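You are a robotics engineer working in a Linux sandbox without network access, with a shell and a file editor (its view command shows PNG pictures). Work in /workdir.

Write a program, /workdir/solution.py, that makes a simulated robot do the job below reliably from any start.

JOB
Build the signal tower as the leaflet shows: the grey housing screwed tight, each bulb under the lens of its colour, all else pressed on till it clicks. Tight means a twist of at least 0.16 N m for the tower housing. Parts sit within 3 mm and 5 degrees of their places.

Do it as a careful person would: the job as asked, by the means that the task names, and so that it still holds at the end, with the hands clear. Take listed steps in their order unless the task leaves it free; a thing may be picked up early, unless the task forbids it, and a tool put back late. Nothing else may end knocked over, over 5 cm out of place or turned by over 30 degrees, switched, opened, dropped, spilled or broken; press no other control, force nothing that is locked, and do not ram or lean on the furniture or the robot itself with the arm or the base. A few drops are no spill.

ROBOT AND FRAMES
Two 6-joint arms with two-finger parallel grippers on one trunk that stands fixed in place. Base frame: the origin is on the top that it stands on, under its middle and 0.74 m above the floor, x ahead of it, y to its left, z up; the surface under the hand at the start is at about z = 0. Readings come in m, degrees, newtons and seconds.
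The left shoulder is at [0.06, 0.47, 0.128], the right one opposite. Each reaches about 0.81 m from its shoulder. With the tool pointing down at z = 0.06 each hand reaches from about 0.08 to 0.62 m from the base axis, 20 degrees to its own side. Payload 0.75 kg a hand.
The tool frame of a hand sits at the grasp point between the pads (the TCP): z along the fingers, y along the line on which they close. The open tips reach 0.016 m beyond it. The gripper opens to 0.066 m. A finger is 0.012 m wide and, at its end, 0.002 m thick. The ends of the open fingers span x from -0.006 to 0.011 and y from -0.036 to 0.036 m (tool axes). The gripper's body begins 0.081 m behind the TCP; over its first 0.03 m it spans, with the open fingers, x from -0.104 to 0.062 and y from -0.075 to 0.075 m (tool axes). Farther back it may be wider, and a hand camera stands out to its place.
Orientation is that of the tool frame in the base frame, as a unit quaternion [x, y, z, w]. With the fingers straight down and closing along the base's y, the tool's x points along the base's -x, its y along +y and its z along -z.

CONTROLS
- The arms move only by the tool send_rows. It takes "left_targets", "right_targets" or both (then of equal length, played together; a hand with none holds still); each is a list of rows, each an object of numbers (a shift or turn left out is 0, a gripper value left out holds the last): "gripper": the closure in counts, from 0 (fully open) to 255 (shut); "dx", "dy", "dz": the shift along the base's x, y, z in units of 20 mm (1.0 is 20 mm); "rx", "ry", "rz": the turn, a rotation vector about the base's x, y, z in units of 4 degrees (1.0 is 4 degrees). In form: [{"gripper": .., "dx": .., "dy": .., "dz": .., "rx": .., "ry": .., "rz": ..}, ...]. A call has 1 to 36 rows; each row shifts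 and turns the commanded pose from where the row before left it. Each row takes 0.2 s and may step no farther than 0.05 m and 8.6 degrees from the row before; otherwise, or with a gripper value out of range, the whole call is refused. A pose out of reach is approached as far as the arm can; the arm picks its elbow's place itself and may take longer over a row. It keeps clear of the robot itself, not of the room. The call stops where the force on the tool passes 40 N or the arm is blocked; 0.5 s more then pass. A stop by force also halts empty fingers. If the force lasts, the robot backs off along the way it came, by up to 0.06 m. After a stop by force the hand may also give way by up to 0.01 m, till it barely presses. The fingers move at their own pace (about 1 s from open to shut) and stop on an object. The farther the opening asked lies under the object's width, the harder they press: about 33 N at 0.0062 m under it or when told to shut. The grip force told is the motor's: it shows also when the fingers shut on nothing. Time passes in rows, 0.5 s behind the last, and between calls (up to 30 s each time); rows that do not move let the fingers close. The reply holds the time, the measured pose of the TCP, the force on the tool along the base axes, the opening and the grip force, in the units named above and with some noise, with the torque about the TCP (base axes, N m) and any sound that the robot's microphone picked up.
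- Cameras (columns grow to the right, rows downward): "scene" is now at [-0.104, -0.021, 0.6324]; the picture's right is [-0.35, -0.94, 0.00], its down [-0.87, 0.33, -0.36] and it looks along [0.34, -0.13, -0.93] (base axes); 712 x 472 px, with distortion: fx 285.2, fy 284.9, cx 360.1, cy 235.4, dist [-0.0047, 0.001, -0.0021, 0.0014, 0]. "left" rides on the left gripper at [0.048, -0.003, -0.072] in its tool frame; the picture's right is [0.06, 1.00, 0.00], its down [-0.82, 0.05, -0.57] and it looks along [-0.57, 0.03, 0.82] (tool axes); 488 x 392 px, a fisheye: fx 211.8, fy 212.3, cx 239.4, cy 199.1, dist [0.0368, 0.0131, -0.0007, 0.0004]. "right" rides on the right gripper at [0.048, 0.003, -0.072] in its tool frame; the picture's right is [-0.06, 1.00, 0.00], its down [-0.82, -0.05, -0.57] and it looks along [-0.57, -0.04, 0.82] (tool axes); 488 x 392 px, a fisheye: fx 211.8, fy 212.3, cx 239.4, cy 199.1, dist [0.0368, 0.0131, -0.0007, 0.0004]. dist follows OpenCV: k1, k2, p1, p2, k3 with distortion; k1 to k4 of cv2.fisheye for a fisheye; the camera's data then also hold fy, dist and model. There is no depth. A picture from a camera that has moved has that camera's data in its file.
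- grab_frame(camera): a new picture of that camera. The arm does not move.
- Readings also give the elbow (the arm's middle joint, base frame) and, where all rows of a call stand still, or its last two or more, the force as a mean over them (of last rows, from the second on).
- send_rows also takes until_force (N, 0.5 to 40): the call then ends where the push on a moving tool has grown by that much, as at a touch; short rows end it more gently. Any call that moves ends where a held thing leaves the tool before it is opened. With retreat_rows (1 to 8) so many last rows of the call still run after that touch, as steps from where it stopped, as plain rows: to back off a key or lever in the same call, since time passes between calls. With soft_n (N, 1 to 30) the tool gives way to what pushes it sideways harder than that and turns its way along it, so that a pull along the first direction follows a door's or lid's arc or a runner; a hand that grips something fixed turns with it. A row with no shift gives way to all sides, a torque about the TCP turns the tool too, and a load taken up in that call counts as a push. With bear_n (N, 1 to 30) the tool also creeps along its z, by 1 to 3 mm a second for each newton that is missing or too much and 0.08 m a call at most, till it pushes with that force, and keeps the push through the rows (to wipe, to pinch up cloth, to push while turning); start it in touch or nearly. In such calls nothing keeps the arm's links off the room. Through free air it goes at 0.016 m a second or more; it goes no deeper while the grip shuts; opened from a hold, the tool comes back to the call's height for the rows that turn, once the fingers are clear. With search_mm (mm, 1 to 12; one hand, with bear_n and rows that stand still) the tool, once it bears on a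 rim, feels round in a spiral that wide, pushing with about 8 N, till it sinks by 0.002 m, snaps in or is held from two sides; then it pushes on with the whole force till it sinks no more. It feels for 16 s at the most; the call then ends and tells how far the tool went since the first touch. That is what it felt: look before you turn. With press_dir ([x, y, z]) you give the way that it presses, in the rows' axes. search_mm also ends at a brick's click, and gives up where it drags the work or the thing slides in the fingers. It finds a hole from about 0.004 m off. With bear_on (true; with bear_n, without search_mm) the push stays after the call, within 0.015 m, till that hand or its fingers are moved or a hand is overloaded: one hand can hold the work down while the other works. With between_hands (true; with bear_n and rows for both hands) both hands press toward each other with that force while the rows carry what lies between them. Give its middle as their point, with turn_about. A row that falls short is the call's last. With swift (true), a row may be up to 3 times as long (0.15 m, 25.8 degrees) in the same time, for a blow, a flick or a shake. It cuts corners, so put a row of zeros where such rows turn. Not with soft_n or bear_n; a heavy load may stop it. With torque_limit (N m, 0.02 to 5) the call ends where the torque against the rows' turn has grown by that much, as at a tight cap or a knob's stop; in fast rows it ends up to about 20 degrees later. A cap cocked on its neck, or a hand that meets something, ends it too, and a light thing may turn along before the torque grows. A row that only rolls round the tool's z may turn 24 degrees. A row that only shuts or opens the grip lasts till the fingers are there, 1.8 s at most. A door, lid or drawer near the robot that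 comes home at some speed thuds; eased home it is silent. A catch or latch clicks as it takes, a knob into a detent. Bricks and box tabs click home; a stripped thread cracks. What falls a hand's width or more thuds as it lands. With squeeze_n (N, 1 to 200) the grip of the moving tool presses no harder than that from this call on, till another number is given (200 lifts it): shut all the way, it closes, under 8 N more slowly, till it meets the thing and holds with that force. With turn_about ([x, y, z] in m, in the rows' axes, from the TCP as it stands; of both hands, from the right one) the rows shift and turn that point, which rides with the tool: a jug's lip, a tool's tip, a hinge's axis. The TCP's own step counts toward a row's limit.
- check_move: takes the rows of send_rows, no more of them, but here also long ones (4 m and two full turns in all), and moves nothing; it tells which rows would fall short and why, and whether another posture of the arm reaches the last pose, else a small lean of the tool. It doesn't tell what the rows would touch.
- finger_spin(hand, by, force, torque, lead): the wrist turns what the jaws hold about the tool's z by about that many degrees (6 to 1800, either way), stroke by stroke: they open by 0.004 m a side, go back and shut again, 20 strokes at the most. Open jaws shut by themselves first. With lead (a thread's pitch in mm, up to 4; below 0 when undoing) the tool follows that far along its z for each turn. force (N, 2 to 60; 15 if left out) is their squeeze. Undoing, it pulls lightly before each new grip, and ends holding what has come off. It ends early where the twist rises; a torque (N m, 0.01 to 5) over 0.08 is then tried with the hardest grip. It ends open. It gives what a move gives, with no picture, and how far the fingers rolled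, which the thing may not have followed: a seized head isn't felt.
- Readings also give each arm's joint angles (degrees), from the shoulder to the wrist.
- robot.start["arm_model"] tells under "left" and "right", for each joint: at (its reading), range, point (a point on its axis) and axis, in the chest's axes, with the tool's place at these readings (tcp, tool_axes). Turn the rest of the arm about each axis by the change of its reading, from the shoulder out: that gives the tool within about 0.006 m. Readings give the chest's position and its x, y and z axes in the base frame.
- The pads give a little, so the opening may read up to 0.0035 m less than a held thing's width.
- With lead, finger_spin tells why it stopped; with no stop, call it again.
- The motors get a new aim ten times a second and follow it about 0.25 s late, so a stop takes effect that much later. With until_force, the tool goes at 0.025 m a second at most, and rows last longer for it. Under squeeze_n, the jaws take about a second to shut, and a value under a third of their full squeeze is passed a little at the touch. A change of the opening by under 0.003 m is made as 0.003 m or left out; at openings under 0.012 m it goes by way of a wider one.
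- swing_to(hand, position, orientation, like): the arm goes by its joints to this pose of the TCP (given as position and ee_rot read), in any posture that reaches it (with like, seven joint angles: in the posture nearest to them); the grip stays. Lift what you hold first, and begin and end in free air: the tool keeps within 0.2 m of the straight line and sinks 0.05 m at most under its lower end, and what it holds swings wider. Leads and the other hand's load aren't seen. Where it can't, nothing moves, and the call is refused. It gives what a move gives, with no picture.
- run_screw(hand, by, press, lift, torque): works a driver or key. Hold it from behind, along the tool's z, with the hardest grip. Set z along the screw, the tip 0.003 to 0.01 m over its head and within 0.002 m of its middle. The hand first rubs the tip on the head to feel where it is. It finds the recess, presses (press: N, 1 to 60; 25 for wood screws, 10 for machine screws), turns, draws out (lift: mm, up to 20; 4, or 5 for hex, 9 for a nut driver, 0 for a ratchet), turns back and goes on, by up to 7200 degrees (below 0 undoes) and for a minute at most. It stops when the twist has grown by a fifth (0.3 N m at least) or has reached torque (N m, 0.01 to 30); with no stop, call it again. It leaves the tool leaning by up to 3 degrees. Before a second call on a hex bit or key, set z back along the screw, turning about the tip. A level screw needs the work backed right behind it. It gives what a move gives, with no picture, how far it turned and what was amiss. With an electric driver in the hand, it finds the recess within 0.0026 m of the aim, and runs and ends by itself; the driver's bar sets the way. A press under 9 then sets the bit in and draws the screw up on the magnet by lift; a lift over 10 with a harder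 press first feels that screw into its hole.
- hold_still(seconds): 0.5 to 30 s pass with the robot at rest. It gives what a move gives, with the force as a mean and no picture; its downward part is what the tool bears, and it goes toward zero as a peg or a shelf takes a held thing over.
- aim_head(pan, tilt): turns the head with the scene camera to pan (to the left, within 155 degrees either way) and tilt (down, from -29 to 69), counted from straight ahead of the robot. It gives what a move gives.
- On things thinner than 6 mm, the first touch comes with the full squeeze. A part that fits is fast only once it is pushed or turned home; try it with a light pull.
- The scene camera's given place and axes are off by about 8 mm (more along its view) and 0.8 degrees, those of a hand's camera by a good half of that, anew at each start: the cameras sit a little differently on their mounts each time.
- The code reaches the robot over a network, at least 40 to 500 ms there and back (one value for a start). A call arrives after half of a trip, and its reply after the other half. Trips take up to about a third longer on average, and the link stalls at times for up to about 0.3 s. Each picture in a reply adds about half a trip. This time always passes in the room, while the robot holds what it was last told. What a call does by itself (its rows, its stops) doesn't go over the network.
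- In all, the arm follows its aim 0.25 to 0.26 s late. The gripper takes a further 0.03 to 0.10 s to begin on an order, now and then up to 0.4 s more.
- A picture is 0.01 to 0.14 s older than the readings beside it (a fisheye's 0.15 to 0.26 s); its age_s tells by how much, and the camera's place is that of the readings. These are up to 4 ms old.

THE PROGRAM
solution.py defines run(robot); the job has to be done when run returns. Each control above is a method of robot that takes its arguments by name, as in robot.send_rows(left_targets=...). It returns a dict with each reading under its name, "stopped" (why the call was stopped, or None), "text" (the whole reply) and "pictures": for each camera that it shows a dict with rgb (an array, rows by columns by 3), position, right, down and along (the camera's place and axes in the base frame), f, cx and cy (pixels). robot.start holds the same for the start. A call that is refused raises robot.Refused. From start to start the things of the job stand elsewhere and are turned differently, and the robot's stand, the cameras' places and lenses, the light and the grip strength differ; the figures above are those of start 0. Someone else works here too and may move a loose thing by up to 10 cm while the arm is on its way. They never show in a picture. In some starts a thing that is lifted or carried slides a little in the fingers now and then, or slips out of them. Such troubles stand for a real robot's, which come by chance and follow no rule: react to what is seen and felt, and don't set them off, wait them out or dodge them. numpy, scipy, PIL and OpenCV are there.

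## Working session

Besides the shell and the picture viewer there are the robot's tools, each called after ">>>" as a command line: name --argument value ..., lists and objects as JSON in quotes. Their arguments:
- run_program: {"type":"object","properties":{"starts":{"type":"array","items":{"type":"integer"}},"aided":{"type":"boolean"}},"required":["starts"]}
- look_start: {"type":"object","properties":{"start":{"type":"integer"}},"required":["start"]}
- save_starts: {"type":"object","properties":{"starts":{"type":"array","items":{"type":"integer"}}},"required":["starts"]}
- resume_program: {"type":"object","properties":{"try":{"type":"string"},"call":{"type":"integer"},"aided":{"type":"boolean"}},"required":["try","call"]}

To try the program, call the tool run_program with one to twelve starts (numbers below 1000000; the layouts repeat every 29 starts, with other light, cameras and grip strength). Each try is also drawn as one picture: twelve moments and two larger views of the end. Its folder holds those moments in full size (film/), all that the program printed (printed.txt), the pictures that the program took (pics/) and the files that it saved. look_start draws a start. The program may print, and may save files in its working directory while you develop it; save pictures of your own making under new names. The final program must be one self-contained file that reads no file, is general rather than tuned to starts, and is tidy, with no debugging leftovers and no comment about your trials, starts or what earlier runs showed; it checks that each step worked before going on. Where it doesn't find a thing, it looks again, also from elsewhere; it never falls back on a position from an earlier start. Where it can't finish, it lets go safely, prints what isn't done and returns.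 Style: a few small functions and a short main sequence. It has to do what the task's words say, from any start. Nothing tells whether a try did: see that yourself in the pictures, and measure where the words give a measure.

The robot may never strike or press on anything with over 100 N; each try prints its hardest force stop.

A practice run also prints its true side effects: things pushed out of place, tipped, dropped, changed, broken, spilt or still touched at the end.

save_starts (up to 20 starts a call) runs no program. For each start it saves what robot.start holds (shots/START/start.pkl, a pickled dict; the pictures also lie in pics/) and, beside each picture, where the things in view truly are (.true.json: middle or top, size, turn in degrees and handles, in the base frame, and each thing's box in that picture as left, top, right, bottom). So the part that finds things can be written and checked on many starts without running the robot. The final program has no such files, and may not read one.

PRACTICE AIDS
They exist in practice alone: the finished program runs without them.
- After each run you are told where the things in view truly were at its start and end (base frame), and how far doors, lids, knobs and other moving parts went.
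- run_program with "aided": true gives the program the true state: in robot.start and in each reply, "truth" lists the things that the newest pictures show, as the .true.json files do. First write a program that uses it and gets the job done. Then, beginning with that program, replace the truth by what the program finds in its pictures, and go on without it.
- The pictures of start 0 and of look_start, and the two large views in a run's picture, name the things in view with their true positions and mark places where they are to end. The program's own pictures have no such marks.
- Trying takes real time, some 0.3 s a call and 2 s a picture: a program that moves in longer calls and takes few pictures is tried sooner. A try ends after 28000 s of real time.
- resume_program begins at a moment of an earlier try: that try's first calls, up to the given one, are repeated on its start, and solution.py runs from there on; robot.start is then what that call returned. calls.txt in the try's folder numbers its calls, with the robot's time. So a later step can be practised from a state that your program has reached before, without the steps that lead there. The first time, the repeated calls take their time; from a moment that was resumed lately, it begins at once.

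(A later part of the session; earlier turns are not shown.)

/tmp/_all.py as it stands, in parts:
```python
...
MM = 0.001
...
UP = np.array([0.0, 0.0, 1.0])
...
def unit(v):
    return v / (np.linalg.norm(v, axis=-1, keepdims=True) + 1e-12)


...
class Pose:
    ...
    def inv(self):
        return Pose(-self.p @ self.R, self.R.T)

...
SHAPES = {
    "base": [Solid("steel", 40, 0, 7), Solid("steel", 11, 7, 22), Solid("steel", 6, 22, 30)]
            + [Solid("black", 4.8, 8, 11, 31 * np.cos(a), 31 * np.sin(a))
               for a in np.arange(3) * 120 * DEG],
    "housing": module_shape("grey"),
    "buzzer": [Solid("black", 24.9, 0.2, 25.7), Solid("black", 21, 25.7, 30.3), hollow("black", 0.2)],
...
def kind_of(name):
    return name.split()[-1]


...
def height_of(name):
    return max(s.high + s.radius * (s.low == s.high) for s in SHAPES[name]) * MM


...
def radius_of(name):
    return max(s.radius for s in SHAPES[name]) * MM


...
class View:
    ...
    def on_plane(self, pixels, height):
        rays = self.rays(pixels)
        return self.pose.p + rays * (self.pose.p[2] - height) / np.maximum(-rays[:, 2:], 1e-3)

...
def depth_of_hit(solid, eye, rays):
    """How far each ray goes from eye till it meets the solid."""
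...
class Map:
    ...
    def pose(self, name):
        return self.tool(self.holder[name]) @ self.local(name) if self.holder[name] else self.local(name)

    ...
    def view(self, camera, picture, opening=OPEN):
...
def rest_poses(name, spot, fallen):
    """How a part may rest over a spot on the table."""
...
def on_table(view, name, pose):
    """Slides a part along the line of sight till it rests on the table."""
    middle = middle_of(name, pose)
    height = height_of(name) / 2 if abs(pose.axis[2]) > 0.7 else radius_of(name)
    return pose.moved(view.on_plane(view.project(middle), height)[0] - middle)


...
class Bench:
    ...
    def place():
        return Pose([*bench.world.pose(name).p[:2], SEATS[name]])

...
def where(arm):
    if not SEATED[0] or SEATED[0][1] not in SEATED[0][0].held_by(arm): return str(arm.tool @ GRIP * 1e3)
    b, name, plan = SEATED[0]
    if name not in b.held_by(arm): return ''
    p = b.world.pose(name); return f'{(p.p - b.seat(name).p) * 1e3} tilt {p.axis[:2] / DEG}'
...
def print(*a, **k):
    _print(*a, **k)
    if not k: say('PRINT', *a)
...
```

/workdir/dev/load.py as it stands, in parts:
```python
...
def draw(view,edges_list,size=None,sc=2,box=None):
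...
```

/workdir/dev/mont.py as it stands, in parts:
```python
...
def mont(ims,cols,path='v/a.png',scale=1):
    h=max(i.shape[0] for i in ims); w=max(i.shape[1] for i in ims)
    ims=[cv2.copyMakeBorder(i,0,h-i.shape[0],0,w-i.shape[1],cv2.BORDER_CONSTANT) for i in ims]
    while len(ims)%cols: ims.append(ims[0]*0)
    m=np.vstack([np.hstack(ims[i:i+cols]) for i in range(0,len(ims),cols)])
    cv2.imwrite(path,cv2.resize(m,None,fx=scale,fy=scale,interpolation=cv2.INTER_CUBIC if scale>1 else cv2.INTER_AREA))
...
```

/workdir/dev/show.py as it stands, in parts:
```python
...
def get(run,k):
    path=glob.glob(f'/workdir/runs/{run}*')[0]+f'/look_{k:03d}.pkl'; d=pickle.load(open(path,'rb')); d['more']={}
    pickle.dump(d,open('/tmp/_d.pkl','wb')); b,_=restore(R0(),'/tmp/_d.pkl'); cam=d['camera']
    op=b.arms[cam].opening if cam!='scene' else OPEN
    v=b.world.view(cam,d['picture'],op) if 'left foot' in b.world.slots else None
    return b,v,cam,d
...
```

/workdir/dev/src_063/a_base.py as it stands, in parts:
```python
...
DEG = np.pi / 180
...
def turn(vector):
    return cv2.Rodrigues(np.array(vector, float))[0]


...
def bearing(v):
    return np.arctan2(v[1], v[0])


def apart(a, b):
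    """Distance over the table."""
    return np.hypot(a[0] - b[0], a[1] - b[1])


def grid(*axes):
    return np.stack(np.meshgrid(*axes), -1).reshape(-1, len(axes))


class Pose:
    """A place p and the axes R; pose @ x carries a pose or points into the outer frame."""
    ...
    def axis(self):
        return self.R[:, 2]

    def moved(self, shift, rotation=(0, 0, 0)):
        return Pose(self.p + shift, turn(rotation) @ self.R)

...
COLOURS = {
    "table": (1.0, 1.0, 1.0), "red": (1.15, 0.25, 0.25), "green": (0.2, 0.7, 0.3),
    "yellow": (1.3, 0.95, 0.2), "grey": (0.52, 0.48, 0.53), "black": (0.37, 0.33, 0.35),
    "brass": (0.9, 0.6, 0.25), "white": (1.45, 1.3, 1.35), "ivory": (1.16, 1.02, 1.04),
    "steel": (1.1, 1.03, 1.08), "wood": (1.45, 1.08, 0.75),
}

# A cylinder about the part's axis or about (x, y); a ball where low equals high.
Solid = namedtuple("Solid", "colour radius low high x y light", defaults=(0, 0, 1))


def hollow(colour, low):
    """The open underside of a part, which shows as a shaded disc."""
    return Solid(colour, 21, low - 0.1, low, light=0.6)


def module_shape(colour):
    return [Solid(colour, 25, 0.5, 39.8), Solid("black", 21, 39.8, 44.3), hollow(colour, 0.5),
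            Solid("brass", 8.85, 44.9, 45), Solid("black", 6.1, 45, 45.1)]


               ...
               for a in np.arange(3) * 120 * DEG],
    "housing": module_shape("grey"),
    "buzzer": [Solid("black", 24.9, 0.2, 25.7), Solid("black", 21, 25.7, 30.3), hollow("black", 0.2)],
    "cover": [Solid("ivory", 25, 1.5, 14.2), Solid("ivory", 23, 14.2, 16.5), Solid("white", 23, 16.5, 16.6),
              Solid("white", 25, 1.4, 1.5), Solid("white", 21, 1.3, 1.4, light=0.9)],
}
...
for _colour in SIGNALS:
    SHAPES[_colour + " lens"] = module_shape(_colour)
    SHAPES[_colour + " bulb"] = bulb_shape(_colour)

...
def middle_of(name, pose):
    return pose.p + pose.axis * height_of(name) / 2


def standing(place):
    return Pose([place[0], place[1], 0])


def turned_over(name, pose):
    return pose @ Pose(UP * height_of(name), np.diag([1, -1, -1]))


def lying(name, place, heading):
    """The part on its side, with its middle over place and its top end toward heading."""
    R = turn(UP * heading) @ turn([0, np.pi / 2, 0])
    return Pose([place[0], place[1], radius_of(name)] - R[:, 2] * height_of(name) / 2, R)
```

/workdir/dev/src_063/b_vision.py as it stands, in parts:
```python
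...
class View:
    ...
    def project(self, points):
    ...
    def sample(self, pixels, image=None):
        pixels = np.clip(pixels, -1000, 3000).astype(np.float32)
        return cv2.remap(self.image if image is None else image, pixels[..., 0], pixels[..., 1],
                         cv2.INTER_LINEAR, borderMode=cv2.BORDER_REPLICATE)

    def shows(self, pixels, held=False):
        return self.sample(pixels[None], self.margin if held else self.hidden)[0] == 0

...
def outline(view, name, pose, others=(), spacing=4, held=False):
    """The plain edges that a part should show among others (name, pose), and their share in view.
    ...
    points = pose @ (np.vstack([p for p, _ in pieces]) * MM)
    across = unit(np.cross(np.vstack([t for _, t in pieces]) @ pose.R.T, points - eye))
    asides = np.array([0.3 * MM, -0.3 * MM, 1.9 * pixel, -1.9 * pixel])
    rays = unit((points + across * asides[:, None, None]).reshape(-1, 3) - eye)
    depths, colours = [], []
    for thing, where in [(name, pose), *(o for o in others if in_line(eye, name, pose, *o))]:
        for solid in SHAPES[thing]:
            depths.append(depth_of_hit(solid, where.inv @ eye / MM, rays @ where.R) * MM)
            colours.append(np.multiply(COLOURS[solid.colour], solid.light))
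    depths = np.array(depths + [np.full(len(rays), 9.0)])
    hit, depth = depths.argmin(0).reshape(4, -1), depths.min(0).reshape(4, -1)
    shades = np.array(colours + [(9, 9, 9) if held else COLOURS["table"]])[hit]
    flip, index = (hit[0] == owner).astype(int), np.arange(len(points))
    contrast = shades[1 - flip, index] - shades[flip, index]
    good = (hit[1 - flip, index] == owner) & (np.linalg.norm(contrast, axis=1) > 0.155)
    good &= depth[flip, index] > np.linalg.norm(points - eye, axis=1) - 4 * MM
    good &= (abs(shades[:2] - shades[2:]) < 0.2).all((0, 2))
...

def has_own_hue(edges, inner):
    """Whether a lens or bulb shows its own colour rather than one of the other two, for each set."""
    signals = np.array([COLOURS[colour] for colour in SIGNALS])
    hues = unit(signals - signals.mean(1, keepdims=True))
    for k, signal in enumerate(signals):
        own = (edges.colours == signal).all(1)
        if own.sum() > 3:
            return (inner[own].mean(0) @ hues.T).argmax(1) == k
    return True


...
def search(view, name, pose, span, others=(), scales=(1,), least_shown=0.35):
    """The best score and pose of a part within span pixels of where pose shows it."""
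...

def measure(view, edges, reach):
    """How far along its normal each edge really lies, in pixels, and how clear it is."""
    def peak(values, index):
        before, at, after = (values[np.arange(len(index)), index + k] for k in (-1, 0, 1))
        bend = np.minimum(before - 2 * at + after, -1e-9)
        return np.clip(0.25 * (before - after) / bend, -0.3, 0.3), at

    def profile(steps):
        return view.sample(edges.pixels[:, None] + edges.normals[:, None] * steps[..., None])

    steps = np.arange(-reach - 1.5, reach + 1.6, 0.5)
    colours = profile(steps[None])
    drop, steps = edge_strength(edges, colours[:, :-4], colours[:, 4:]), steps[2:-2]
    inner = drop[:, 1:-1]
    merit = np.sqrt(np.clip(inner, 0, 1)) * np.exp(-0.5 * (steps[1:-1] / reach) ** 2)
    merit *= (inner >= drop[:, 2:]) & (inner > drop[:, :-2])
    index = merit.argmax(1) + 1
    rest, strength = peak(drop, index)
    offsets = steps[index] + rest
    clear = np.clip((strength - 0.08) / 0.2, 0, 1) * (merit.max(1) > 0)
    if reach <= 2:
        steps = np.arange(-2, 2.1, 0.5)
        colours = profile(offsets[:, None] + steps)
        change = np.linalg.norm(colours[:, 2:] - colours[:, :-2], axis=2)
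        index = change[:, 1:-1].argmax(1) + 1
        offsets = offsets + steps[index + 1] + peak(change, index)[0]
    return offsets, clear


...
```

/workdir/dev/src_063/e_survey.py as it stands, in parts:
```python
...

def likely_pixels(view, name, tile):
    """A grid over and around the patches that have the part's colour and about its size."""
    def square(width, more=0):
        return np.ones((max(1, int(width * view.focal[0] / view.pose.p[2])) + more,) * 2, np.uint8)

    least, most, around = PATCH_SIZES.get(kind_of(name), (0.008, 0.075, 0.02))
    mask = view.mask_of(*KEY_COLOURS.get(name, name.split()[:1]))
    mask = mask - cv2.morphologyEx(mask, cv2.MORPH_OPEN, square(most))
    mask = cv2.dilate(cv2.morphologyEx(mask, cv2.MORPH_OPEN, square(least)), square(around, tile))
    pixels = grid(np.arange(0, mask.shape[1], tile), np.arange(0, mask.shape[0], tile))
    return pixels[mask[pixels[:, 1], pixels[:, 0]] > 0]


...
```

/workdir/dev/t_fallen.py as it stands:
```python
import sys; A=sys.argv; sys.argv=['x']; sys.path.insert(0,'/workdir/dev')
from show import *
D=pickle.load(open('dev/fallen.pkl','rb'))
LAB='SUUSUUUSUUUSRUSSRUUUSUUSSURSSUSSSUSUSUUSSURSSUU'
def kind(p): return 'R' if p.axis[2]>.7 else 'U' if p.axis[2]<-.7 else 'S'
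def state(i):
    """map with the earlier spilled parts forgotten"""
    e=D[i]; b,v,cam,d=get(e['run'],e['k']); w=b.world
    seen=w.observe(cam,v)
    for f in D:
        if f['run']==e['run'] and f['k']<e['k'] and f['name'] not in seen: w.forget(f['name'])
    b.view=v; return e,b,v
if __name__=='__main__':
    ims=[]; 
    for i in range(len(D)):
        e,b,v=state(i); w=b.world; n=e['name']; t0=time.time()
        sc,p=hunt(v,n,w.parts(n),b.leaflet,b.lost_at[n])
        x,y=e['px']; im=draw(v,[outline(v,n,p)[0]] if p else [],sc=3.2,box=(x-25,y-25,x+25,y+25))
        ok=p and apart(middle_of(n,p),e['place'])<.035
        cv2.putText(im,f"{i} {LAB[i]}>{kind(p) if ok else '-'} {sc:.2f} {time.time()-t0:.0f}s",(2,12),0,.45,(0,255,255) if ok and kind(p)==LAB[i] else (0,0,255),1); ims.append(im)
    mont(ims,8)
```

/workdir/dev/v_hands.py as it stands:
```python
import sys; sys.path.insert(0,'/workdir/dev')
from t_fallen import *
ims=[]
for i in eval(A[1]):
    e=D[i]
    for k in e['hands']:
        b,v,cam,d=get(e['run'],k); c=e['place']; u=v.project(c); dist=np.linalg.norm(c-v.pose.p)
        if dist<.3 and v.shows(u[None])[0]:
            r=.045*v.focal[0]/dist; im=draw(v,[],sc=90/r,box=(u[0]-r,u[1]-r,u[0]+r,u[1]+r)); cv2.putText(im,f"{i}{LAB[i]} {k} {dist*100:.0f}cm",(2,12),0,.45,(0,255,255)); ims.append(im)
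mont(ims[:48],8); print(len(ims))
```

View /workdir/v/a.png

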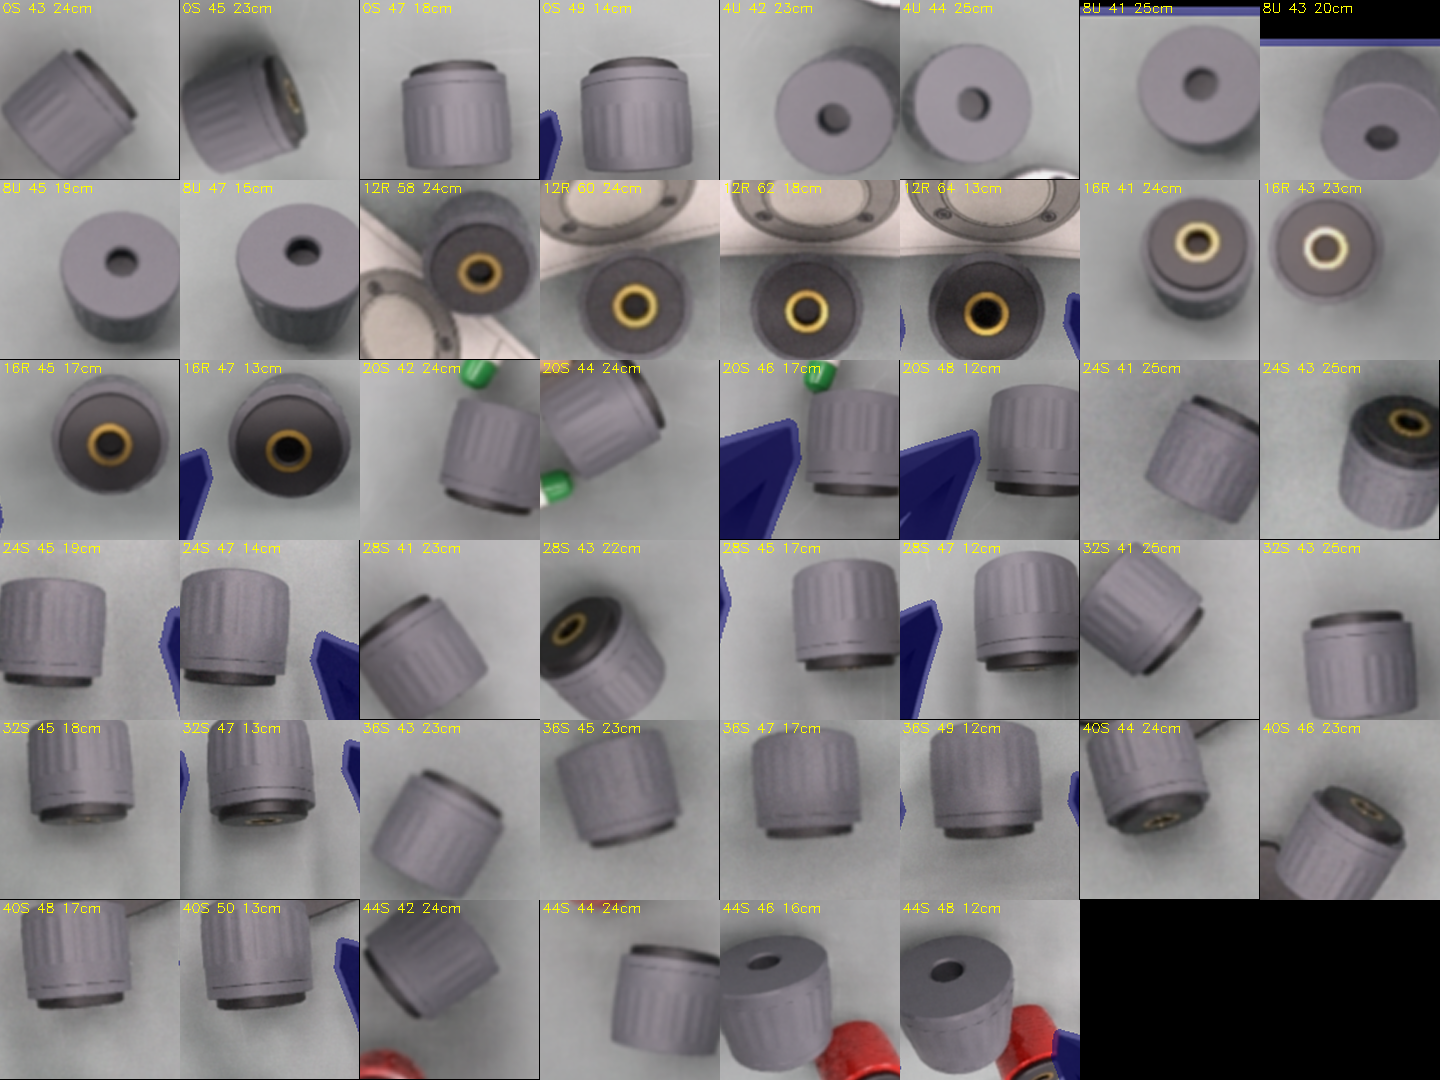

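```bash
cd /workdir && python3 - <<'E'
import re
p='src/a_base.py'; s=open(p).read()
s=s.replace('''def hollow(colour, low):
    """The open underside of a part, which shows as a shaded disc."""
    return Solid(colour, 21, low - 0.1, low, light=0.6)


def module_shape(colour):
    return [Solid(colour, 25, 0.5, 39.8), Solid("black", 21, 39.8, 44.3), hollow(colour, 0.5),
            Solid("brass", 8.85, 44.9, 45), Solid("black", 6.1, 45, 45.1)]
''','''def hollow(colour, low):
    """The open underside of a part, which shows as a shaded disc."""
    return Solid(colour, 21, low - 0.1, low, light=0.6)


def module_shape(colour, *underside):
    return [Solid(colour, 25, 0.5, 39.8), Solid("black", 21, 39.8, 44.3), *underside,
            Solid("brass", 8.85, 44.9, 45), Solid("black", 6.1, 45, 45.1)]
''')
s=s.replace('''"housing": module_shape("grey"),''','''"housing": module_shape("grey", Solid("grey", 25, 0.4, 0.5, light=1.5), Solid("black", 6.5, 0.3, 0.4)),''')
s=s.replace('''module_shape(_colour)
''','''module_shape(_colour, hollow(_colour, 0.5))
''')
s=s.replace('''def standing(place):''','''def is_lying(pose):
    return abs(pose.axis[2]) < 0.7


def colour_of(solid, pose):
    """A grey wall is much lighter when it faces the lamps."""
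    return np.multiply(COLOURS[solid.colour], LIT if solid.colour == "grey" and is_lying(pose) else solid.light)
LIT = 1.5

def standing(place):''')
open(p,'w').write(s)
p='src/b_vision.py'; s=open(p).read()
s=s.replace('colours.append(np.multiply(COLOURS[solid.colour], solid.light))','colours.append(colour_of(solid, where))')
open(p,'w').write(s)
E
cat > dev/t_exam.py <<'E'
import sys; sys.path.insert(0,'/workdir/dev')
from t_fallen import *
import show
ims=[]
for i,e in enumerate(D):
    n=e['name']; S=[]
    if n not in A[1]: continue
    for k in e['hands']:
        b,v,cam,d=get(e['run'],k); c=e['place']; u=v.project(c); dist=np.linalg.norm(c-v.pose.p)
        if dist<.3 and v.shows(u[None])[0]:
            P=rest_poses(n,c,True); F=[search(v,n,p,min(40,.03*v.focal[0]/dist)) for p in P]
            F=[max([search(v,n,on_table(v,n,f[1]).moved(0),3)]+[search(v,n,lying(n,middle_of(n,on_table(v,n,f[1])),bearing(f[1].axis)+a*DEG),3) for a in (-8,8) if is_lying(f[1])],key=lambda f:f[0]) for f in F]; sc=np.array([f[0] for f in F])
            p=F[sc.argmax()][1]; E=outline(v,n,p)[0]; inner=v.sample((E.pixels-2*E.normals)[None])[0]; own=E.colours[:,0]>.5
            S.append(f"{dist*100:.0f}cm R{sc[0]:.2f} U{sc[1]:.2f} S{sc[2:].max():.2f}@{bearing(F[2+sc[2:].argmax()][1].axis)/DEG:.0f}"+(f" {np.median(inner[own],0)}" if n=='housing' and len(S)<1 else ''))
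            im=draw(v,[E],size=180); cv2.putText(im,f"{i}{LAB[i]}>{kind(p)} {sc.max():.2f}",(2,12),0,.45,(0,255,255)); ims.append(im)
    if S: print(i,n,LAB[i],' | '.join(S))
mont(ims[:48],8)
E
python3 dev/t_exam.py housing
```

```text
0 housing S 24cm R0.19 U0.41 S0.85@-176 [0.58 0.56 0.59] | 23cm R0.31 U0.43 S0.83@-176 | 18cm R0.11 U0.38 S0.79@-176 | 14cm R0.08 U0.35 S0.78@-176
4 housing U 23cm R0.29 U0.83 S0.41@-112 [0.62 0.6  0.63] | 25cm R0.15 U0.79 S0.37@-168
8 housing U 25cm R0.34 U0.75 S0.38@8 [0.78 0.73 0.78] | 20cm R0.19 U0.72 S0.46@-32 | 19cm R0.29 U0.86 S0.44@144 | 15cm R0.24 U0.73 S0.49@-176
12 housing R 24cm R0.75 U0.59 S0.57@56 [0.57 0.49 0.45] | 24cm R0.84 U0.86 S0.55@160 | 18cm R0.89 U0.94 S0.65@176 | 13cm R0.61 U0.66 S0.61@176
16 housing R 24cm R0.90 U0.92 S0.65@-144 [0.65 0.61 0.64] | 23cm R0.80 U0.88 S0.45@-168 | 17cm R0.78 U0.68 S0.55@0 | 13cm R0.71 U0.41 S0.50@8
20 housing S 24cm R0.15 U0.30 S0.74@-56 [0.55 0.53 0.56] | 24cm R0.17 U0.31 S0.75@-56 | 17cm R0.13 U0.00 S0.66@-56 | 12cm R0.11 U0.26 S0.49@-56
24 housing S 25cm R0.15 U0.39 S0.89@80 [0.55 0.53 0.58] | 25cm R0.45 U0.57 S0.85@-96 | 19cm R0.21 U0.43 S0.93@80 | 14cm R0.18 U0.37 S0.88@80
28 housing S 23cm R0.20 U0.46 S0.91@-88 [0.61 0.58 0.63] | 22cm R0.28 U0.44 S0.78@96 | 17cm R0.21 U0.37 S0.94@-88 | 12cm R0.25 U0.29 S0.89@-88
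32 housing S 25cm R0.26 U0.37 S0.83@88 [0.66 0.63 0.68] | 25cm R0.25 U0.34 S0.85@88 | 18cm R0.27 U0.32 S0.84@88 | 13cm R0.28 U0.33 S0.72@-88
36 housing S 23cm R0.19 U0.38 S0.84@160 [0.55 0.53 0.56] | 23cm R0.19 U0.41 S0.84@160 | 17cm R0.18 U0.47 S0.86@160 | 12cm R0.22 U0.45 S0.77@160
40 housing S 24cm R0.33 U0.27 S0.63@72 [0.45 0.44 0.46] | 23cm R0.27 U0.24 S0.66@72 | 17cm R0.17 U0.32 S0.70@72 | 13cm R0.19 U0.22 S0.57@72
44 housing S 24cm R0.21 U0.38 S0.88@32 [0.46 0.44 0.48] | 24cm R0.20 U0.43 S0.91@32 | 16cm R0.29 U0.20 S0.60@32 | 12cm R0.13 U0.15 S0.57@40
```

View /workdir/v/a.png

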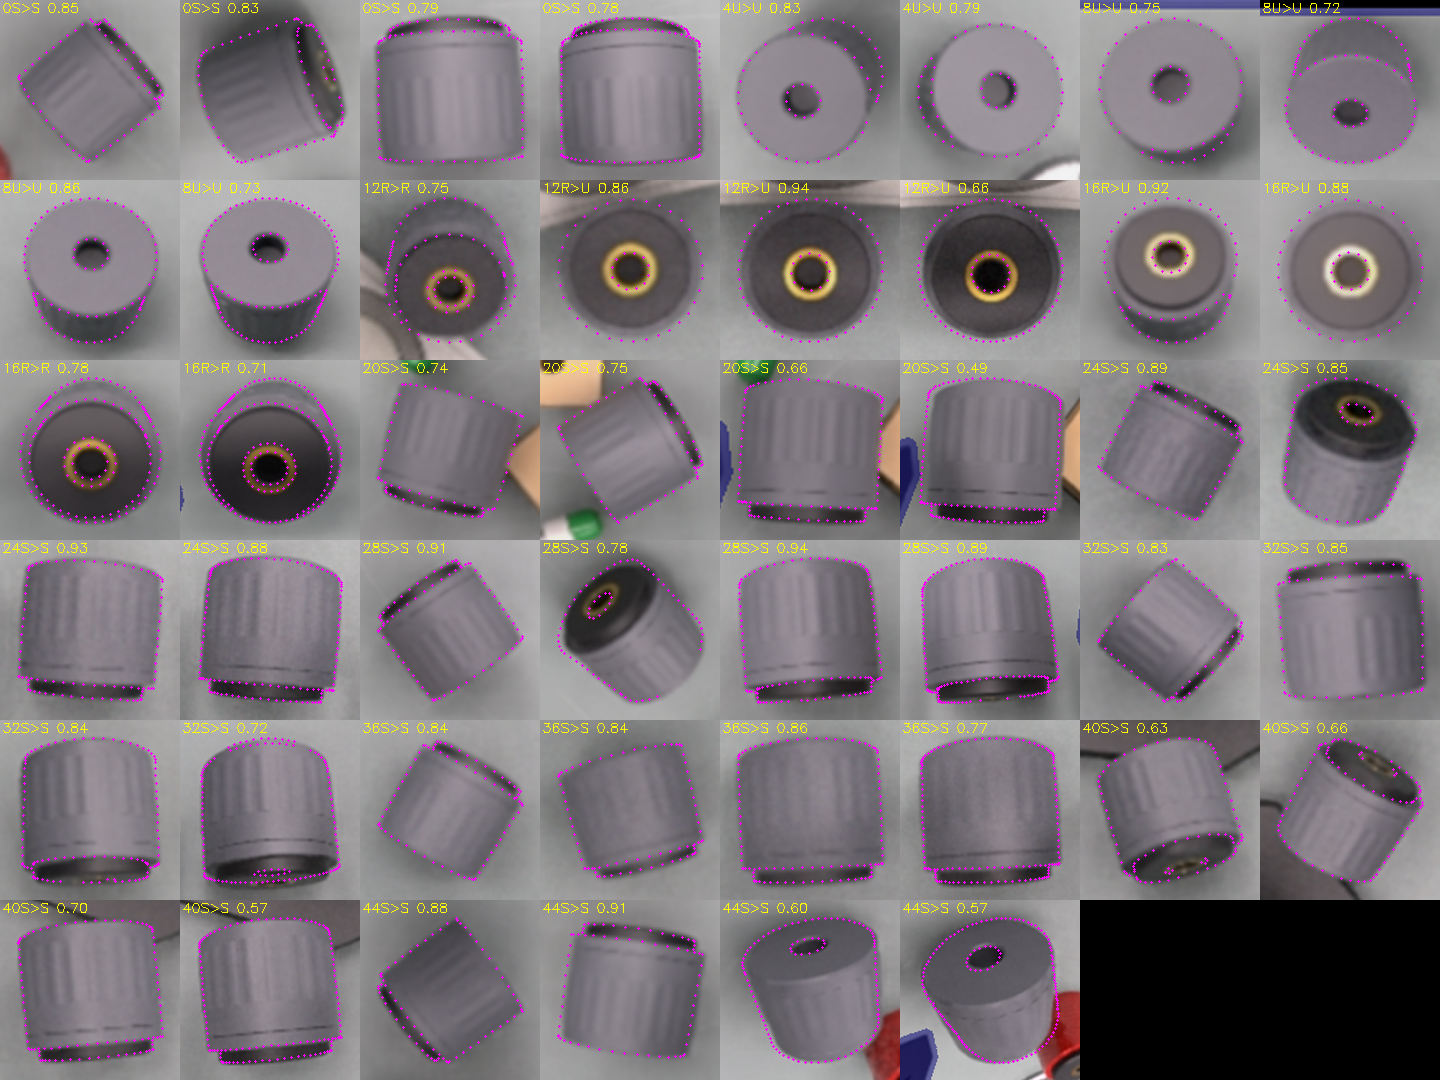

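```bash
cd /workdir && cat > dev/t_render.py <<'E'
import sys; sys.path.insert(0,'/workdir/dev')
from t_fallen import *
BORES={"housing":(6.5,12),"lens":(21,36),"buzzer":(21,4.5),"cover":(21,4.5)}
PAR=dict(a=.9,b=.45,c=.04,inner=.75,floor=.95,blur=.8)
def painted(eye,rays,name,pose):
    solids=[s for s in SHAPES[name] if s.high>2]
    eye,rays=pose.inv@eye/MM,rays@pose.R
    depths=np.array([depth_of_hit(s,eye,rays) for s in solids]); hit=depths.argmin(0); depth=depths.min(0); miss=np.isinf(depth)
    points=eye+rays*np.minimum(depth,1e4)[:,None]
    r=np.hypot(points[:,0],points[:,1])
    wall=r>np.array([s.radius for s in solids])[hit]-0.01
    normals=np.where(wall[:,None],unit(points*[1,1,0]),UP*np.sign(eye[2]-points[:,2:]))
    radius,deep=BORES[kind_of(name)]
    mouth=(points[:,2]<2)&(r<radius)
    floor=points+rays*deep/(abs(rays[:,2:])+1e-9)
    inner=mouth&(np.hypot(floor[:,0],floor[:,1])>radius)
    normals[inner]=-unit(floor*[1,1,0])[inner]
    light=(PAR['a']+PAR['b']*normals@pose.R[2])*np.where(inner,PAR['inner'],np.where(mouth,PAR['floor']**(deep/4.5),1))
    return np.where(miss[:,None],1,np.array([COLOURS[s.colour] for s in solids])[hit]*light[:,None])
def slopes_of(image):
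    image=cv2.GaussianBlur(np.log(np.float32(image)+0.1),(0,0),PAR['blur'])
    g=np.concatenate(np.gradient(image,axis=(0,1)),-1)
    return g/(np.linalg.norm(g,axis=-1,keepdims=True)/1.7+PAR['c'])
def resemblance(view,name,pose,span):
    middle=middle_of(name,pose); u=view.project(middle); c=np.round(u)
    size=int(1.15*np.hypot(radius_of(name),height_of(name)/2)*view.focal[0]/np.linalg.norm(middle-view.pose.p))+3
    def window(n): s=np.arange(-n,n+1.0); return c+np.stack(np.meshgrid(s,s),-1)
    px=window(size); im=painted(view.pose.p,view.rays(px),name,pose).reshape(*px.shape[:2],3)
    T=slopes_of(im); big=window(size+span); S=slopes_of(view.sample(big))*(view.sample(big,view.hidden)==0)[...,None]
    m=cv2.dilate((im!=1).any(-1).astype(np.float32),np.ones((5,5)))
    dot=sum(cv2.matchTemplate(np.ascontiguousarray(S[...,k:k+3]),np.ascontiguousarray(T[...,k:k+3]),cv2.TM_CCORR) for k in (0,3))
    en=cv2.matchTemplate((S**2).sum(-1),m,cv2.TM_CCORR)
    sc=dot/np.sqrt((T**2).sum()*np.maximum(en,1e-3)+1e-9)
    j,i=np.unravel_index(sc.argmax(),sc.shape)
    return sc.max(),pose.moved(view.on_plane(u+[i-span,j-span],middle[2])[0]-middle),im
def best(v,n,c):
    dist=np.linalg.norm(c-v.pose.p); F=[resemblance(v,n,p,int(.03*v.focal[0]/dist)) for p in rest_poses(n,c,True)]
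    top=np.argsort([-f[0] for f in F]); 
    for k in {0,1,*top[:6]}:
        p=F[k][1]; F[k]=max((resemblance(v,n,q,4) for q in ([p] if k<2 else [lying(n,middle_of(n,p),bearing(p.axis)+a*DEG) for a in (-8,0,8)])),key=lambda f:f[0])
    return F
if __name__=='__main__':
  ims=[]
  for i,e in enumerate(D):
    n=e['name']; S=[]
    if kind_of(n) not in A[1]: continue
    for k in e['hands']+[e['k']]:
        b,v,cam,d=get(e['run'],k); c=e['place']; u=v.project(c); dist=np.linalg.norm(c-v.pose.p)
        if cam=='scene' or dist<.3 and v.shows(u[None])[0]:
            t0=time.time(); F=best(v,n,c); sc=np.array([f[0] for f in F]); p=F[sc.argmax()][1]; ks=2+sc[2:].argmax(); h=bearing(F[ks][1].axis)
            rev=max(f[0] for f in F[2:] if f[1].axis@F[ks][1].axis<0)
            S.append(f"{dist*100:.0f}{'=' if kind(p)==LAB[i] else '!'} R{sc[0]*100:.0f} U{sc[1]*100:.0f} S{sc[ks]*100:.0f}/{rev*100:.0f}@{h/DEG:.0f}")
            if len(S)<3:
              im=draw(v,[outline(v,n,p)[0]],size=150); cv2.putText(im,f"{i}{LAB[i]}>{kind(p)} {sc.max():.2f}",(2,12),0,.45,(0,255,255)); ims.append(im)
              ims.append(cv2.resize((255*np.clip(F[sc.argmax()][2][:,:,::-1]*.62,0,1)**.8).astype('uint8'),(150,150)))
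    if S: print(i,n[:3],LAB[i],' | '.join(S))
  print(time.time()-t0); mont(ims[:48],8)
E
python3 dev/t_render.py housing,cover,buzzer,lens
```

```text
0 hou S 24= R26 U37 S69/60@-176 | 23= R38 U46 S71/65@-176 | 18= R20 U30 S63/54@-176 | 14= R17 U25 S60/51@-176 | 72= R42 U52 S74/71@-176
1 cov U 23= R44 U73 S43/43@128 | 22= R56 U74 S52/47@0 | 13= R20 U68 S36/35@80 | 11= R30 U63 S18/15@48 | 75! R86 U71 S70/53@160
2 buz U 25= R74 U78 S49/46@-32 | 23= R69 U79 S54/51@-24 | 14= R42 U56 S35/30@8 | 10= R53 U57 S34/29@8 | 88= R78 U81 S77/75@-32
3 gre S 82= R46 U57 S79/75@176
4 hou U 23= R36 U81 S43/37@56 | 25= R26 U70 S38/34@16 | 72= R59 U92 S69/67@0
5 cov U 24= R41 U69 S40/33@48 | 20= R36 U71 S30/30@-24 | 18= R38 U67 S24/23@-96 | 74! R74 U70 S62/54@-176
6 buz U 71= R71 U76 S65/62@176
7 red S 68= R36 U42 S70/60@24
8 hou U 25= R27 U69 S41/35@-32 | 20= R45 U76 S46/42@144 | 19= R41 U82 S43/37@-24 | 15= R35 U77 S40/33@8 | 82= R61 U91 S70/68@32
9 cov U 24= R37 U72 S43/39@64 | 19= R34 U67 S32/28@-120 | 17= R34 U69 S30/29@64 | 13= R33 U68 S28/23@160 | 74! R71 U67 S59/51@168
10 buz U 23= R71 U84 S52/52@-96 | 24= R73 U81 S49/47@-96 | 15= R48 U56 S37/34@144 | 11= R37 U43 S33/28@136 | 70= R81 U83 S73/71@-160
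11 red S 25= R23 U40 S58/48@-56 | 25= R21 U36 S56/48@-56 | 17= R11 U20 S42/31@-56 | 12= R11 U15 S33/26@-56 | 78= R45 U56 S70/57@-56
12 hou R 24= R74 U48 S36/35@-48 | 24= R76 U46 S33/30@-96 | 18= R76 U50 S33/24@-88 | 13= R54 U35 S33/22@176 | 80= R79 U62 S55/51@-96
13 cov U 23= R43 U74 S46/36@24 | 23= R47 U74 S45/42@160 | 13= R27 U65 S27/25@24 | 10= R29 U62 S18/16@-176 | 78! R84 U64 S75/55@136
14 buz S 72= R78 U71 S84/82@160
15 red S 28= R29 U32 S41/34@32 | 24= R20 U25 S32/26@24 | 69= R39 U47 S72/65@32
16 hou R 24= R79 U61 S42/39@120 | 23= R72 U47 S38/37@-96 | 17= R81 U44 S28/27@144 | 13= R67 U29 S25/23@-8 | 83= R82 U62 S63/59@136
17 cov U 22= R38 U73 S44/42@168 | 22= R71 U75 S49/45@176 | 12= R20 U77 S26/25@48 | 10= R27 U64 S17/16@-144 | 69! R79 U70 S70/54@120
18 buz U 82= R75 U81 S77/73@-24
19 red U 29= R49 U74 S45/43@8 | 24= R34 U45 S40/39@24 | 80= R59 U82 S58/57@72
20 hou S 24= R20 U25 S58/36@-56 | 24= R24 U19 S62/43@-56 | 17= R15 U24 S54/33@-56 | 12= R12 U19 S53/35@-56 | 73= R38 U45 S60/53@-48
21 cov U 22= R41 U75 S44/44@80 | 22= R44 U70 S42/41@152 | 11= R33 U70 S25/20@72 | 9= R10 U60 S17/16@96 | 69= R66 U75 S64/48@144
22 buz U 23= R77 U79 S43/42@-144 | 23= R76 U78 S44/42@-136 | 14= R45 U70 S40/32@0 | 11= R6 U61 S36/36@-48 | 66= R81 U87 S60/55@-144
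23 gre S 24= R20 U38 S54/49@72 | 23= R40 U45 S59/46@72 | 15= R25 U34 S45/35@72 | 11= R22 U14 S43/25@72 | 75= R46 U49 S61/57@72
24 hou S 25= R24 U32 S72/58@80 | 25= R46 U51 S78/70@80 | 19= R23 U34 S75/54@80 | 14= R21 U26 S66/44@80 | 64= R42 U54 S78/72@80
25 cov U 22= R50 U74 S49/49@168 | 22= R41 U69 S38/37@152 | 13= R22 U71 S25/23@72 | 10= R24 U59 S29/19@88 | 76= R70 U71 S64/53@168
26 buz R 24= R71 U68 S48/47@8 | 25= R69 U57 S51/49@-16 | 18= R60 U46 S44/39@-40 | 83= R75 U64 S74/71@-160
27 red S 68= R49 U67 S77/67@-8
28 hou S 23= R30 U42 S73/58@-88 | 22= R39 U42 S77/68@-88 | 17= R22 U26 S71/54@-88 | 12= R23 U21 S59/44@-88 | 73= R49 U62 S82/74@-88
29 cov U 21= R46 U75 S44/41@-16 | 22= R46 U71 S51/50@112 | 11= R33 U65 S25/22@-96 | 9= R-2 U60 S38/14@120 | 71! R87 U72 S77/55@-176
30 buz S 23= R42 U40 S68/58@80 | 23= R43 U40 S66/56@80 | 16= R38 U39 S50/43@-104 | 12= R31 U31 S42/32@-104 | 69= R61 U56 S78/75@80
31 yel S 24= R16 U29 S51/37@88 | 24= R18 U31 S52/39@88 | 14= R4 U16 S56/36@88 | 11= R3 U9 S53/38@88 | 78= R35 U38 S71/58@80
32 hou S 25= R27 U23 S65/56@88 | 25= R24 U28 S68/54@88 | 18= R24 U28 S65/62@88 | 13= R21 U27 S54/53@88 | 77= R42 U52 S77/75@88
33 cov U 23= R34 U71 S41/40@144 | 23! R34 U26 S39/36@-48 | 12! R-5 U6 S20/20@72 | 9! R-1 U9 S21/17@-168 | 68= R67 U72 S63/48@136
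34 buz S 73= R70 U72 S79/74@-144
35 red U 29= R41 U60 S34/33@96 | 24= R50 U72 S39/37@72 | 21= R35 U40 S34/31@-72 | 74= R58 U80 S54/53@-24
36 hou S 23= R27 U31 S69/57@160 | 23= R27 U35 S72/61@160 | 17= R24 U35 S73/59@160 | 12= R26 U31 S61/35@160 | 87= R56 U62 S89/79@160
37 cov U 22= R40 U69 S45/44@64 | 22= R51 U72 S47/46@-152 | 12= R21 U73 S29/29@96 | 9= R25 U58 S17/16@112 | 68! R73 U72 S66/53@152
38 buz U 73= R80 U83 S72/70@152
39 red S 76= R39 U50 S66/58@-72
40 hou S 24= R26 U29 S45/43@72 | 23= R21 U22 S45/44@-112 | 17= R22 U22 S51/29@72 | 13= R24 U16 S41/30@72 | 75= R37 U37 S58/56@72
41 cov U 22= R62 U73 S41/40@136 | 22= R47 U76 S41/40@112 | 12= R18 U67 S23/23@72 | 10= R10 U57 S17/16@72 | 68! R82 U73 S73/57@168
42 buz R 85! R76 U68 S80/76@168
43 gre S 82= R41 U40 S55/53@112
44 hou S 24= R29 U39 S77/56@32 | 24= R25 U36 S81/60@32 | 16= R25 U27 S49/47@32 | 12= R12 U22 S40/39@40 | 64= R45 U56 S79/73@32
45 cov U 22= R45 U71 S43/42@-24 | 22= R42 U68 S37/36@-88 | 12= R29 U69 S25/24@0 | 9= R12 U56 S42/27@-24 | 86! R71 U68 S67/56@-152
46 buz U 24= R69 U74 S47/45@32 | 25= R73 U77 S49/48@-16 | 18= R64 U73 S40/40@-72 | 13= R50 U67 S37/34@-64 | 79= R79 U85 S74/73@-48
0.07537603378295898
```

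```bash
cd /workdir && python3 - <<'E'
def sub(p,*pairs):
    s=open(p).read()
    for a,b in pairs:
        assert s.count(a)==1,(p,a,s.count(a)); s=s.replace(a,b)
    open(p,'w').write(s)
sub('src/a_base.py',
('''# A cylinder about the part's axis or about (x, y); a ball where low equals high.
Solid = namedtuple("Solid", "colour radius low high x y light", defaults=(0, 0, 1))


def hollow(colour, low):
    """The open underside of a part, which shows as a shaded disc."""
    return Solid(colour, 21, low - 0.1, low, light=0.6)
''','''# A cylinder about the part's axis or about (x, y); a ball where low equals high; the mouth of a
# hollow where it is deep.
Solid = namedtuple("Solid", "colour radius low high x y light deep", defaults=(0, 0, 1, 0))
'''),
('''    "housing": module_shape("grey", Solid("grey", 25, 0.4, 0.5, light=1.5), Solid("black", 6.5, 0.3, 0.4)),
    "buzzer": [Solid("black", 24.9, 0.2, 25.7), Solid("black", 21, 25.7, 30.3), hollow("black", 0.2)],
''','''    "housing": module_shape("grey", Solid("grey", 25, 0.4, 0.5, light=1.5), Solid("black", 6.5, 0.3, 0.4, deep=12)),
    "buzzer": [Solid("black", 24.9, 0.2, 25.7), Solid("black", 21, 25.7, 30.3),
               Solid("black", 21, 0.1, 0.2, light=0.6, deep=4.5)],
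'''),
('Solid("white", 21, 1.3, 1.4, light=0.9)','Solid("white", 21, 1.3, 1.4, light=0.9, deep=4.5)'),
('hollow(_colour, 0.5))','Solid(_colour, 21, 0.4, 0.5, light=0.6, deep=36))'),
('''    return np.multiply(COLOURS[solid.colour], LIT if solid.colour == "grey" and is_lying(pose) else solid.light)
LIT = 1.5
''','''    return np.multiply(COLOURS[solid.colour], 1.5 if solid.colour == "grey" and is_lying(pose) else solid.light)

'''))
sub('src/b_vision.py',
('''def has_own_hue(edges, inner):
    """Whether a lens or bulb shows its own colour rather than one of the other two, for each set."""
''','''def has_own_hue(edges, inner):
    """For each set: a lens or bulb shows its own colour of the three, any other part none of them."""
'''),
('''            return (inner[own].mean(0) @ hues.T).argmax(1) == k
    return True
''','''            return (inner[own].mean(0) @ hues.T).argmax(1) == k
    return (inner.mean(0) @ hues.T).max(1) < 0.16
'''),
('''def measure(view, edges, reach):''','''def painted(eye, rays, name, pose):
    """The colours that a part on the table should show along rays, in a light from above."""
    solids, eye, rays = SHAPES[name], pose.inv @ eye / MM, rays @ pose.R
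    depths = np.array([depth_of_hit(solid, eye, rays) for solid in solids])
    hit, depth = depths.argmin(0), depths.min(0)
    radius, deep = np.array([(solid.radius, solid.deep) for solid in solids])[hit].T
    points = eye + rays * (np.minimum(depth, 1e4) + deep / (abs(rays[:, 2]) + 1e-9))[:, None]
    on_wall = apart(points.T, (0, 0)) > radius - 0.01
    normals = np.where(on_wall[:, None], unit(points * [1, 1, 0]) * np.where(deep, -1, 1)[:, None],
                       UP * -np.sign(rays[:, 2:]))
    light = (0.9 + 0.45 * normals @ pose.R[2]) * np.where(on_wall & (deep > 0), 0.75, 0.99 ** deep)
    colours = np.array([COLOURS[solid.colour] for solid in solids])[hit]
    return np.where(np.isinf(depth)[:, None], COLOURS["table"], colours * light[:, None])


def relief(image):
    """The slopes of a picture, evened out so that faint edges count nearly as much as strong ones."""
    image = cv2.GaussianBlur(np.log(np.float32(image) + 0.1), (0, 0), 0.8)
    slopes = np.concatenate(np.gradient(image, axis=(0, 1)), -1)
    return slopes / (np.linalg.norm(slopes, axis=-1, keepdims=True) + 0.07)


def resemblance(view, name, pose, reach):
    """The best likeness (up to 1) of the picture to a painting of the part within reach, and its pose."""
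    def window(half):
        steps = np.arange(-half, half + 1.0)
        return (np.round(pixel) + grid(steps, steps)).reshape(len(steps), len(steps), 2)

    middle = middle_of(name, pose)
    pixel, scale = view.project(middle), view.focal[0] / np.linalg.norm(middle - view.pose.p)
    size, span = int(1.15 * np.hypot(radius_of(name), height_of(name) / 2) * scale) + 3, int(reach * scale) + 2
    small, large = window(size), window(size + span)
    painting = painted(view.pose.p, view.rays(small), name, pose).reshape(len(small), -1, 3)
    expected, seen = relief(painting), relief(view.sample(large)) * (view.sample(large, view.hidden) == 0)[..., None]
    shared = sum(cv2.matchTemplate(seen[..., k].copy(), expected[..., k].copy(), cv2.TM_CCORR) for k in range(6))
    shape = cv2.dilate(np.float32((painting != 1).any(-1)), np.ones((5, 5)))
    scores = shared / np.sqrt((expected ** 2).sum() * cv2.matchTemplate((seen ** 2).sum(-1), shape, cv2.TM_CCORR) + 1)
    shift = np.array(cv2.minMaxLoc(scores)[3]) - span
    return scores.max(), pose.moved(view.on_plane(pixel + shift, middle[2])[0] - middle)


def measure(view, edges, reach):'''))
sub('src/e_survey.py',
('''def likely_pixels(''','''def how_it_rests(view, name, place):
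    """The likeness and the pose of a part that may have fallen over, at about this place."""
    def likeness(trial):
        return trial[0]

    def turned(pose):
        angles = (-8, 0, 8) if is_lying(pose) else (0,)
        return [Pose(middle_of(name, pose), turn(UP * a * DEG)) @ pose.moved(-middle_of(name, pose)) for a in angles]

    rough = sorted((resemblance(view, name, pose, 0.025) for pose in rest_poses(name, place, True)), key=likeness)
    return max((resemblance(view, name, p, 0.002) for _, pose in rough[-6:] for p in turned(pose)), key=likeness)


def likely_pixels('''))
E
cat > dev/t_rest.py <<'E'
import sys; sys.path.insert(0,'/workdir/dev')
from t_fallen import *
for i,e in enumerate(D):
    n=e['name']; S=[]
    for k in e['hands']+[e['k']]:
        b,v,cam,d=get(e['run'],k); c=e['place']; u=v.project(c); dist=np.linalg.norm(c-v.pose.p)
        if cam=='scene' or dist<.3 and v.shows(u[None])[0]:
            t0=time.time(); sc,p=how_it_rests(v,n,c); rev=resemblance(v,n,turned_over(n,p),.008)[0]; ed=search(v,n,p,3)[0]
            S.append(f"{dist*100:.0f}{'=' if kind(p)==LAB[i] else '!'}{kind(p)}{sc*100:.0f}/{rev*100:.0f}"+(f"@{bearing(p.axis)/DEG:.0f}" if is_lying(p) else '')+f" e{ed*100:.0f}")
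    print(i,n[:3],' | '.join(S))
E
python3 dev/t_rest.py
```

```text
0 hou 24=S69/53@-176 e86 | 23=S71/56@-176 e83 | 18=S63/51@-176 e79 | 14=S61/50@-176 e79 | 72=S74/69@-176 e85
1 cov 23=U74/45 e97 | 22=U77/57 e89 | 13=U69/34 e85 | 11=U64/26 e79 | 75!R86/83 e100
2 buz 25=U79/74 e75 | 23=U80/67 e85 | 14=U56/37 e79 | 10=U57/42 e73 | 88=U81/78 e96
3 gre 82=S79/74@176 e93
4 hou 23=U83/37 e85 | 25=U73/27 e81 | 72=U92/59 e97
5 cov 24=U70/41 e94 | 20=U74/40 e93 | 18=U69/41 e87 | 74=U77/75 e100
6 buz 71=U76/72 e75
7 red 68=S70/60@24 e98
8 hou 25=U72/26 e79 | 20=U78/48 e75 | 19=U83/42 e87 | 15=U78/36 e90 | 82=U91/62 e98
9 cov 24=U73/37 e98 | 19=U68/44 e98 | 17=U71/35 e98 | 13=U69/35 e97 | 74=U75/70 e100
10 buz 23=U84/71 e83 | 24=U81/73 e73 | 15=U56/48 e77 | 11=U43/37 e75 | 70=U83/81 e96
11 red 25=S58/47@-56 e82 | 25=S56/47@-56 e81 | 17=S42/31@-56 e87 | 12=S35/29@-56 e80 | 78=S70/58@-56 e99
12 hou 24=R74/47 e77 | 24=R76/48 e85 | 18=R76/50 e88 | 13=R62/37 e88 | 80=R79/62 e85
13 cov 23=U76/45 e87 | 23=U75/47 e99 | 13=U65/35 e81 | 10=U64/30 e78 | 78!R84/77 e99
14 buz 72=S84/81@160 e100
15 red 28=S42/35@32 e91 | 24=S32/27@24 e69 | 69=S72/63@32 e98
16 hou 24=R79/59 e89 | 23=R72/48 e80 | 17=R81/47 e77 | 13=R71/35 e80 | 83=R82/61 e100
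17 cov 22=U73/38 e99 | 22=U79/71 e69 | 12=U77/37 e84 | 10=U63/28 e67 | 69!R79/77 e97
18 buz 82=U80/75 e90
19 red 29=U74/49 e87 | 24=U45/34 e86 | 80=U82/58 e98
20 hou 24=S58/35@-56 e71 | 24=S62/39@-56 e75 | 17=S54/31@-56 e67 | 12=S57/33@-56 e77 | 73=S60/47@-48 e56
21 cov 22=U77/41 e95 | 22=U72/44 e96 | 11=U71/38 e94 | 9=U58/34 e62 | 69=U79/66 e98
22 buz 23=U80/77 e86 | 23=U79/77 e90 | 14=U70/45 e87 | 11=U63/40 e85 | 66=U87/81 e96
23 gre 24=S54/41@72 e93 | 23=S59/45@72 e89 | 15=S45/33@72 e79 | 11=S43/31@72 e76 | 75=S61/51@72 e83
24 hou 25=S72/52@80 e90 | 25=S78/66@80 e84 | 19=S75/51@80 e95 | 14=S67/43@80 e91 | 64=S79/64@80 e86
25 cov 22=U77/51 e98 | 22=U71/56 e91 | 13=U71/39 e87 | 10=U59/27 e73 | 76=U76/70 e100
26 buz 24=R72/69 e91 | 25=R69/55 e97 | 18=R61/46 e88 | 83=R75/63 e100
27 red 68=S77/68@-8 e95
28 hou 23=S74/53@-88 e91 | 22=S77/58@-88 e78 | 17=S71/52@-88 e95 | 12=S59/40@-88 e88 | 73=S82/71@-88 e89
29 cov 21=U77/42 e97 | 22=U72/46 e99 | 11=U65/34 e100 | 9=U59/36 e77 | 71!R86/82 e100
30 buz 23=S68/59@80 e92 | 23=S66/57@80 e94 | 16=S50/42@-104 e63 | 12=S42/32@-104 e57 | 69=S78/76@80 e99
31 yel 24=S51/34@88 e89 | 24=S52/37@88 e92 | 14=S57/30@88 e66 | 11=S55/26@88 e62 | 78=S71/54@80 e97
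32 hou 25=S65/49@88 e85 | 25=S68/49@88 e81 | 18=S65/58@88 e84 | 13=S54/44@88 e74 | 77=S77/68@88 e79
33 cov 23!S43/39@152 e64 | 23!S39/36@-40 e7 | 12=U45/40 e99 | 9=U28/23 e52 | 68=U77/67 e99
34 buz 73=S79/74@-144 e100
35 red 29=U60/40 e96 | 24=U72/48 e97 | 21=U40/35 e0 | 74=U80/57 e100
36 hou 23=S70/51@160 e85 | 23=S72/56@160 e84 | 17=S73/49@160 e88 | 12=S63/41@160 e85 | 87=S89/82@160 e100
37 cov 22=U70/40 e100 | 22=U75/52 e95 | 12=U74/37 e89 | 9=U60/29 e77 | 68=U77/72 e94
38 buz 73=U83/81 e96
39 red 76=S66/58@-72 e95
40 hou 24=S45/47@72 e61 | 23=S45/43@-112 e50 | 17=S51/31@72 e71 | 13=S43/28@72 e70 | 75=S58/55@72 e62
41 cov 22=U77/61 e83 | 22=U78/47 e93 | 12=U68/41 e87 | 10=U57/29 e83 | 68!R82/81 e100
42 buz 85!S80/76@168 e100
43 gre 82=S55/49@112 e66
44 hou 24=S78/56@32 e85 | 24=S81/59@32 e93 | 16=S62/46@32 e73 | 12=S47/28@40 e54 | 64=S79/62@32 e89
45 cov 22=U72/45 e94 | 22=U68/54 e97 | 12=U70/41 e92 | 9=U56/27 e70 | 86=U74/71 e100
46 buz 24=U75/69 e81 | 25=U77/73 e82 | 18=U73/64 e82 | 13=U67/50 e84 | 79=U85/79 e98
```

```bash
cd /workdir && python3 dev/v_hands.py "[30,26,2,22,33,46]"
```

```text
23
```

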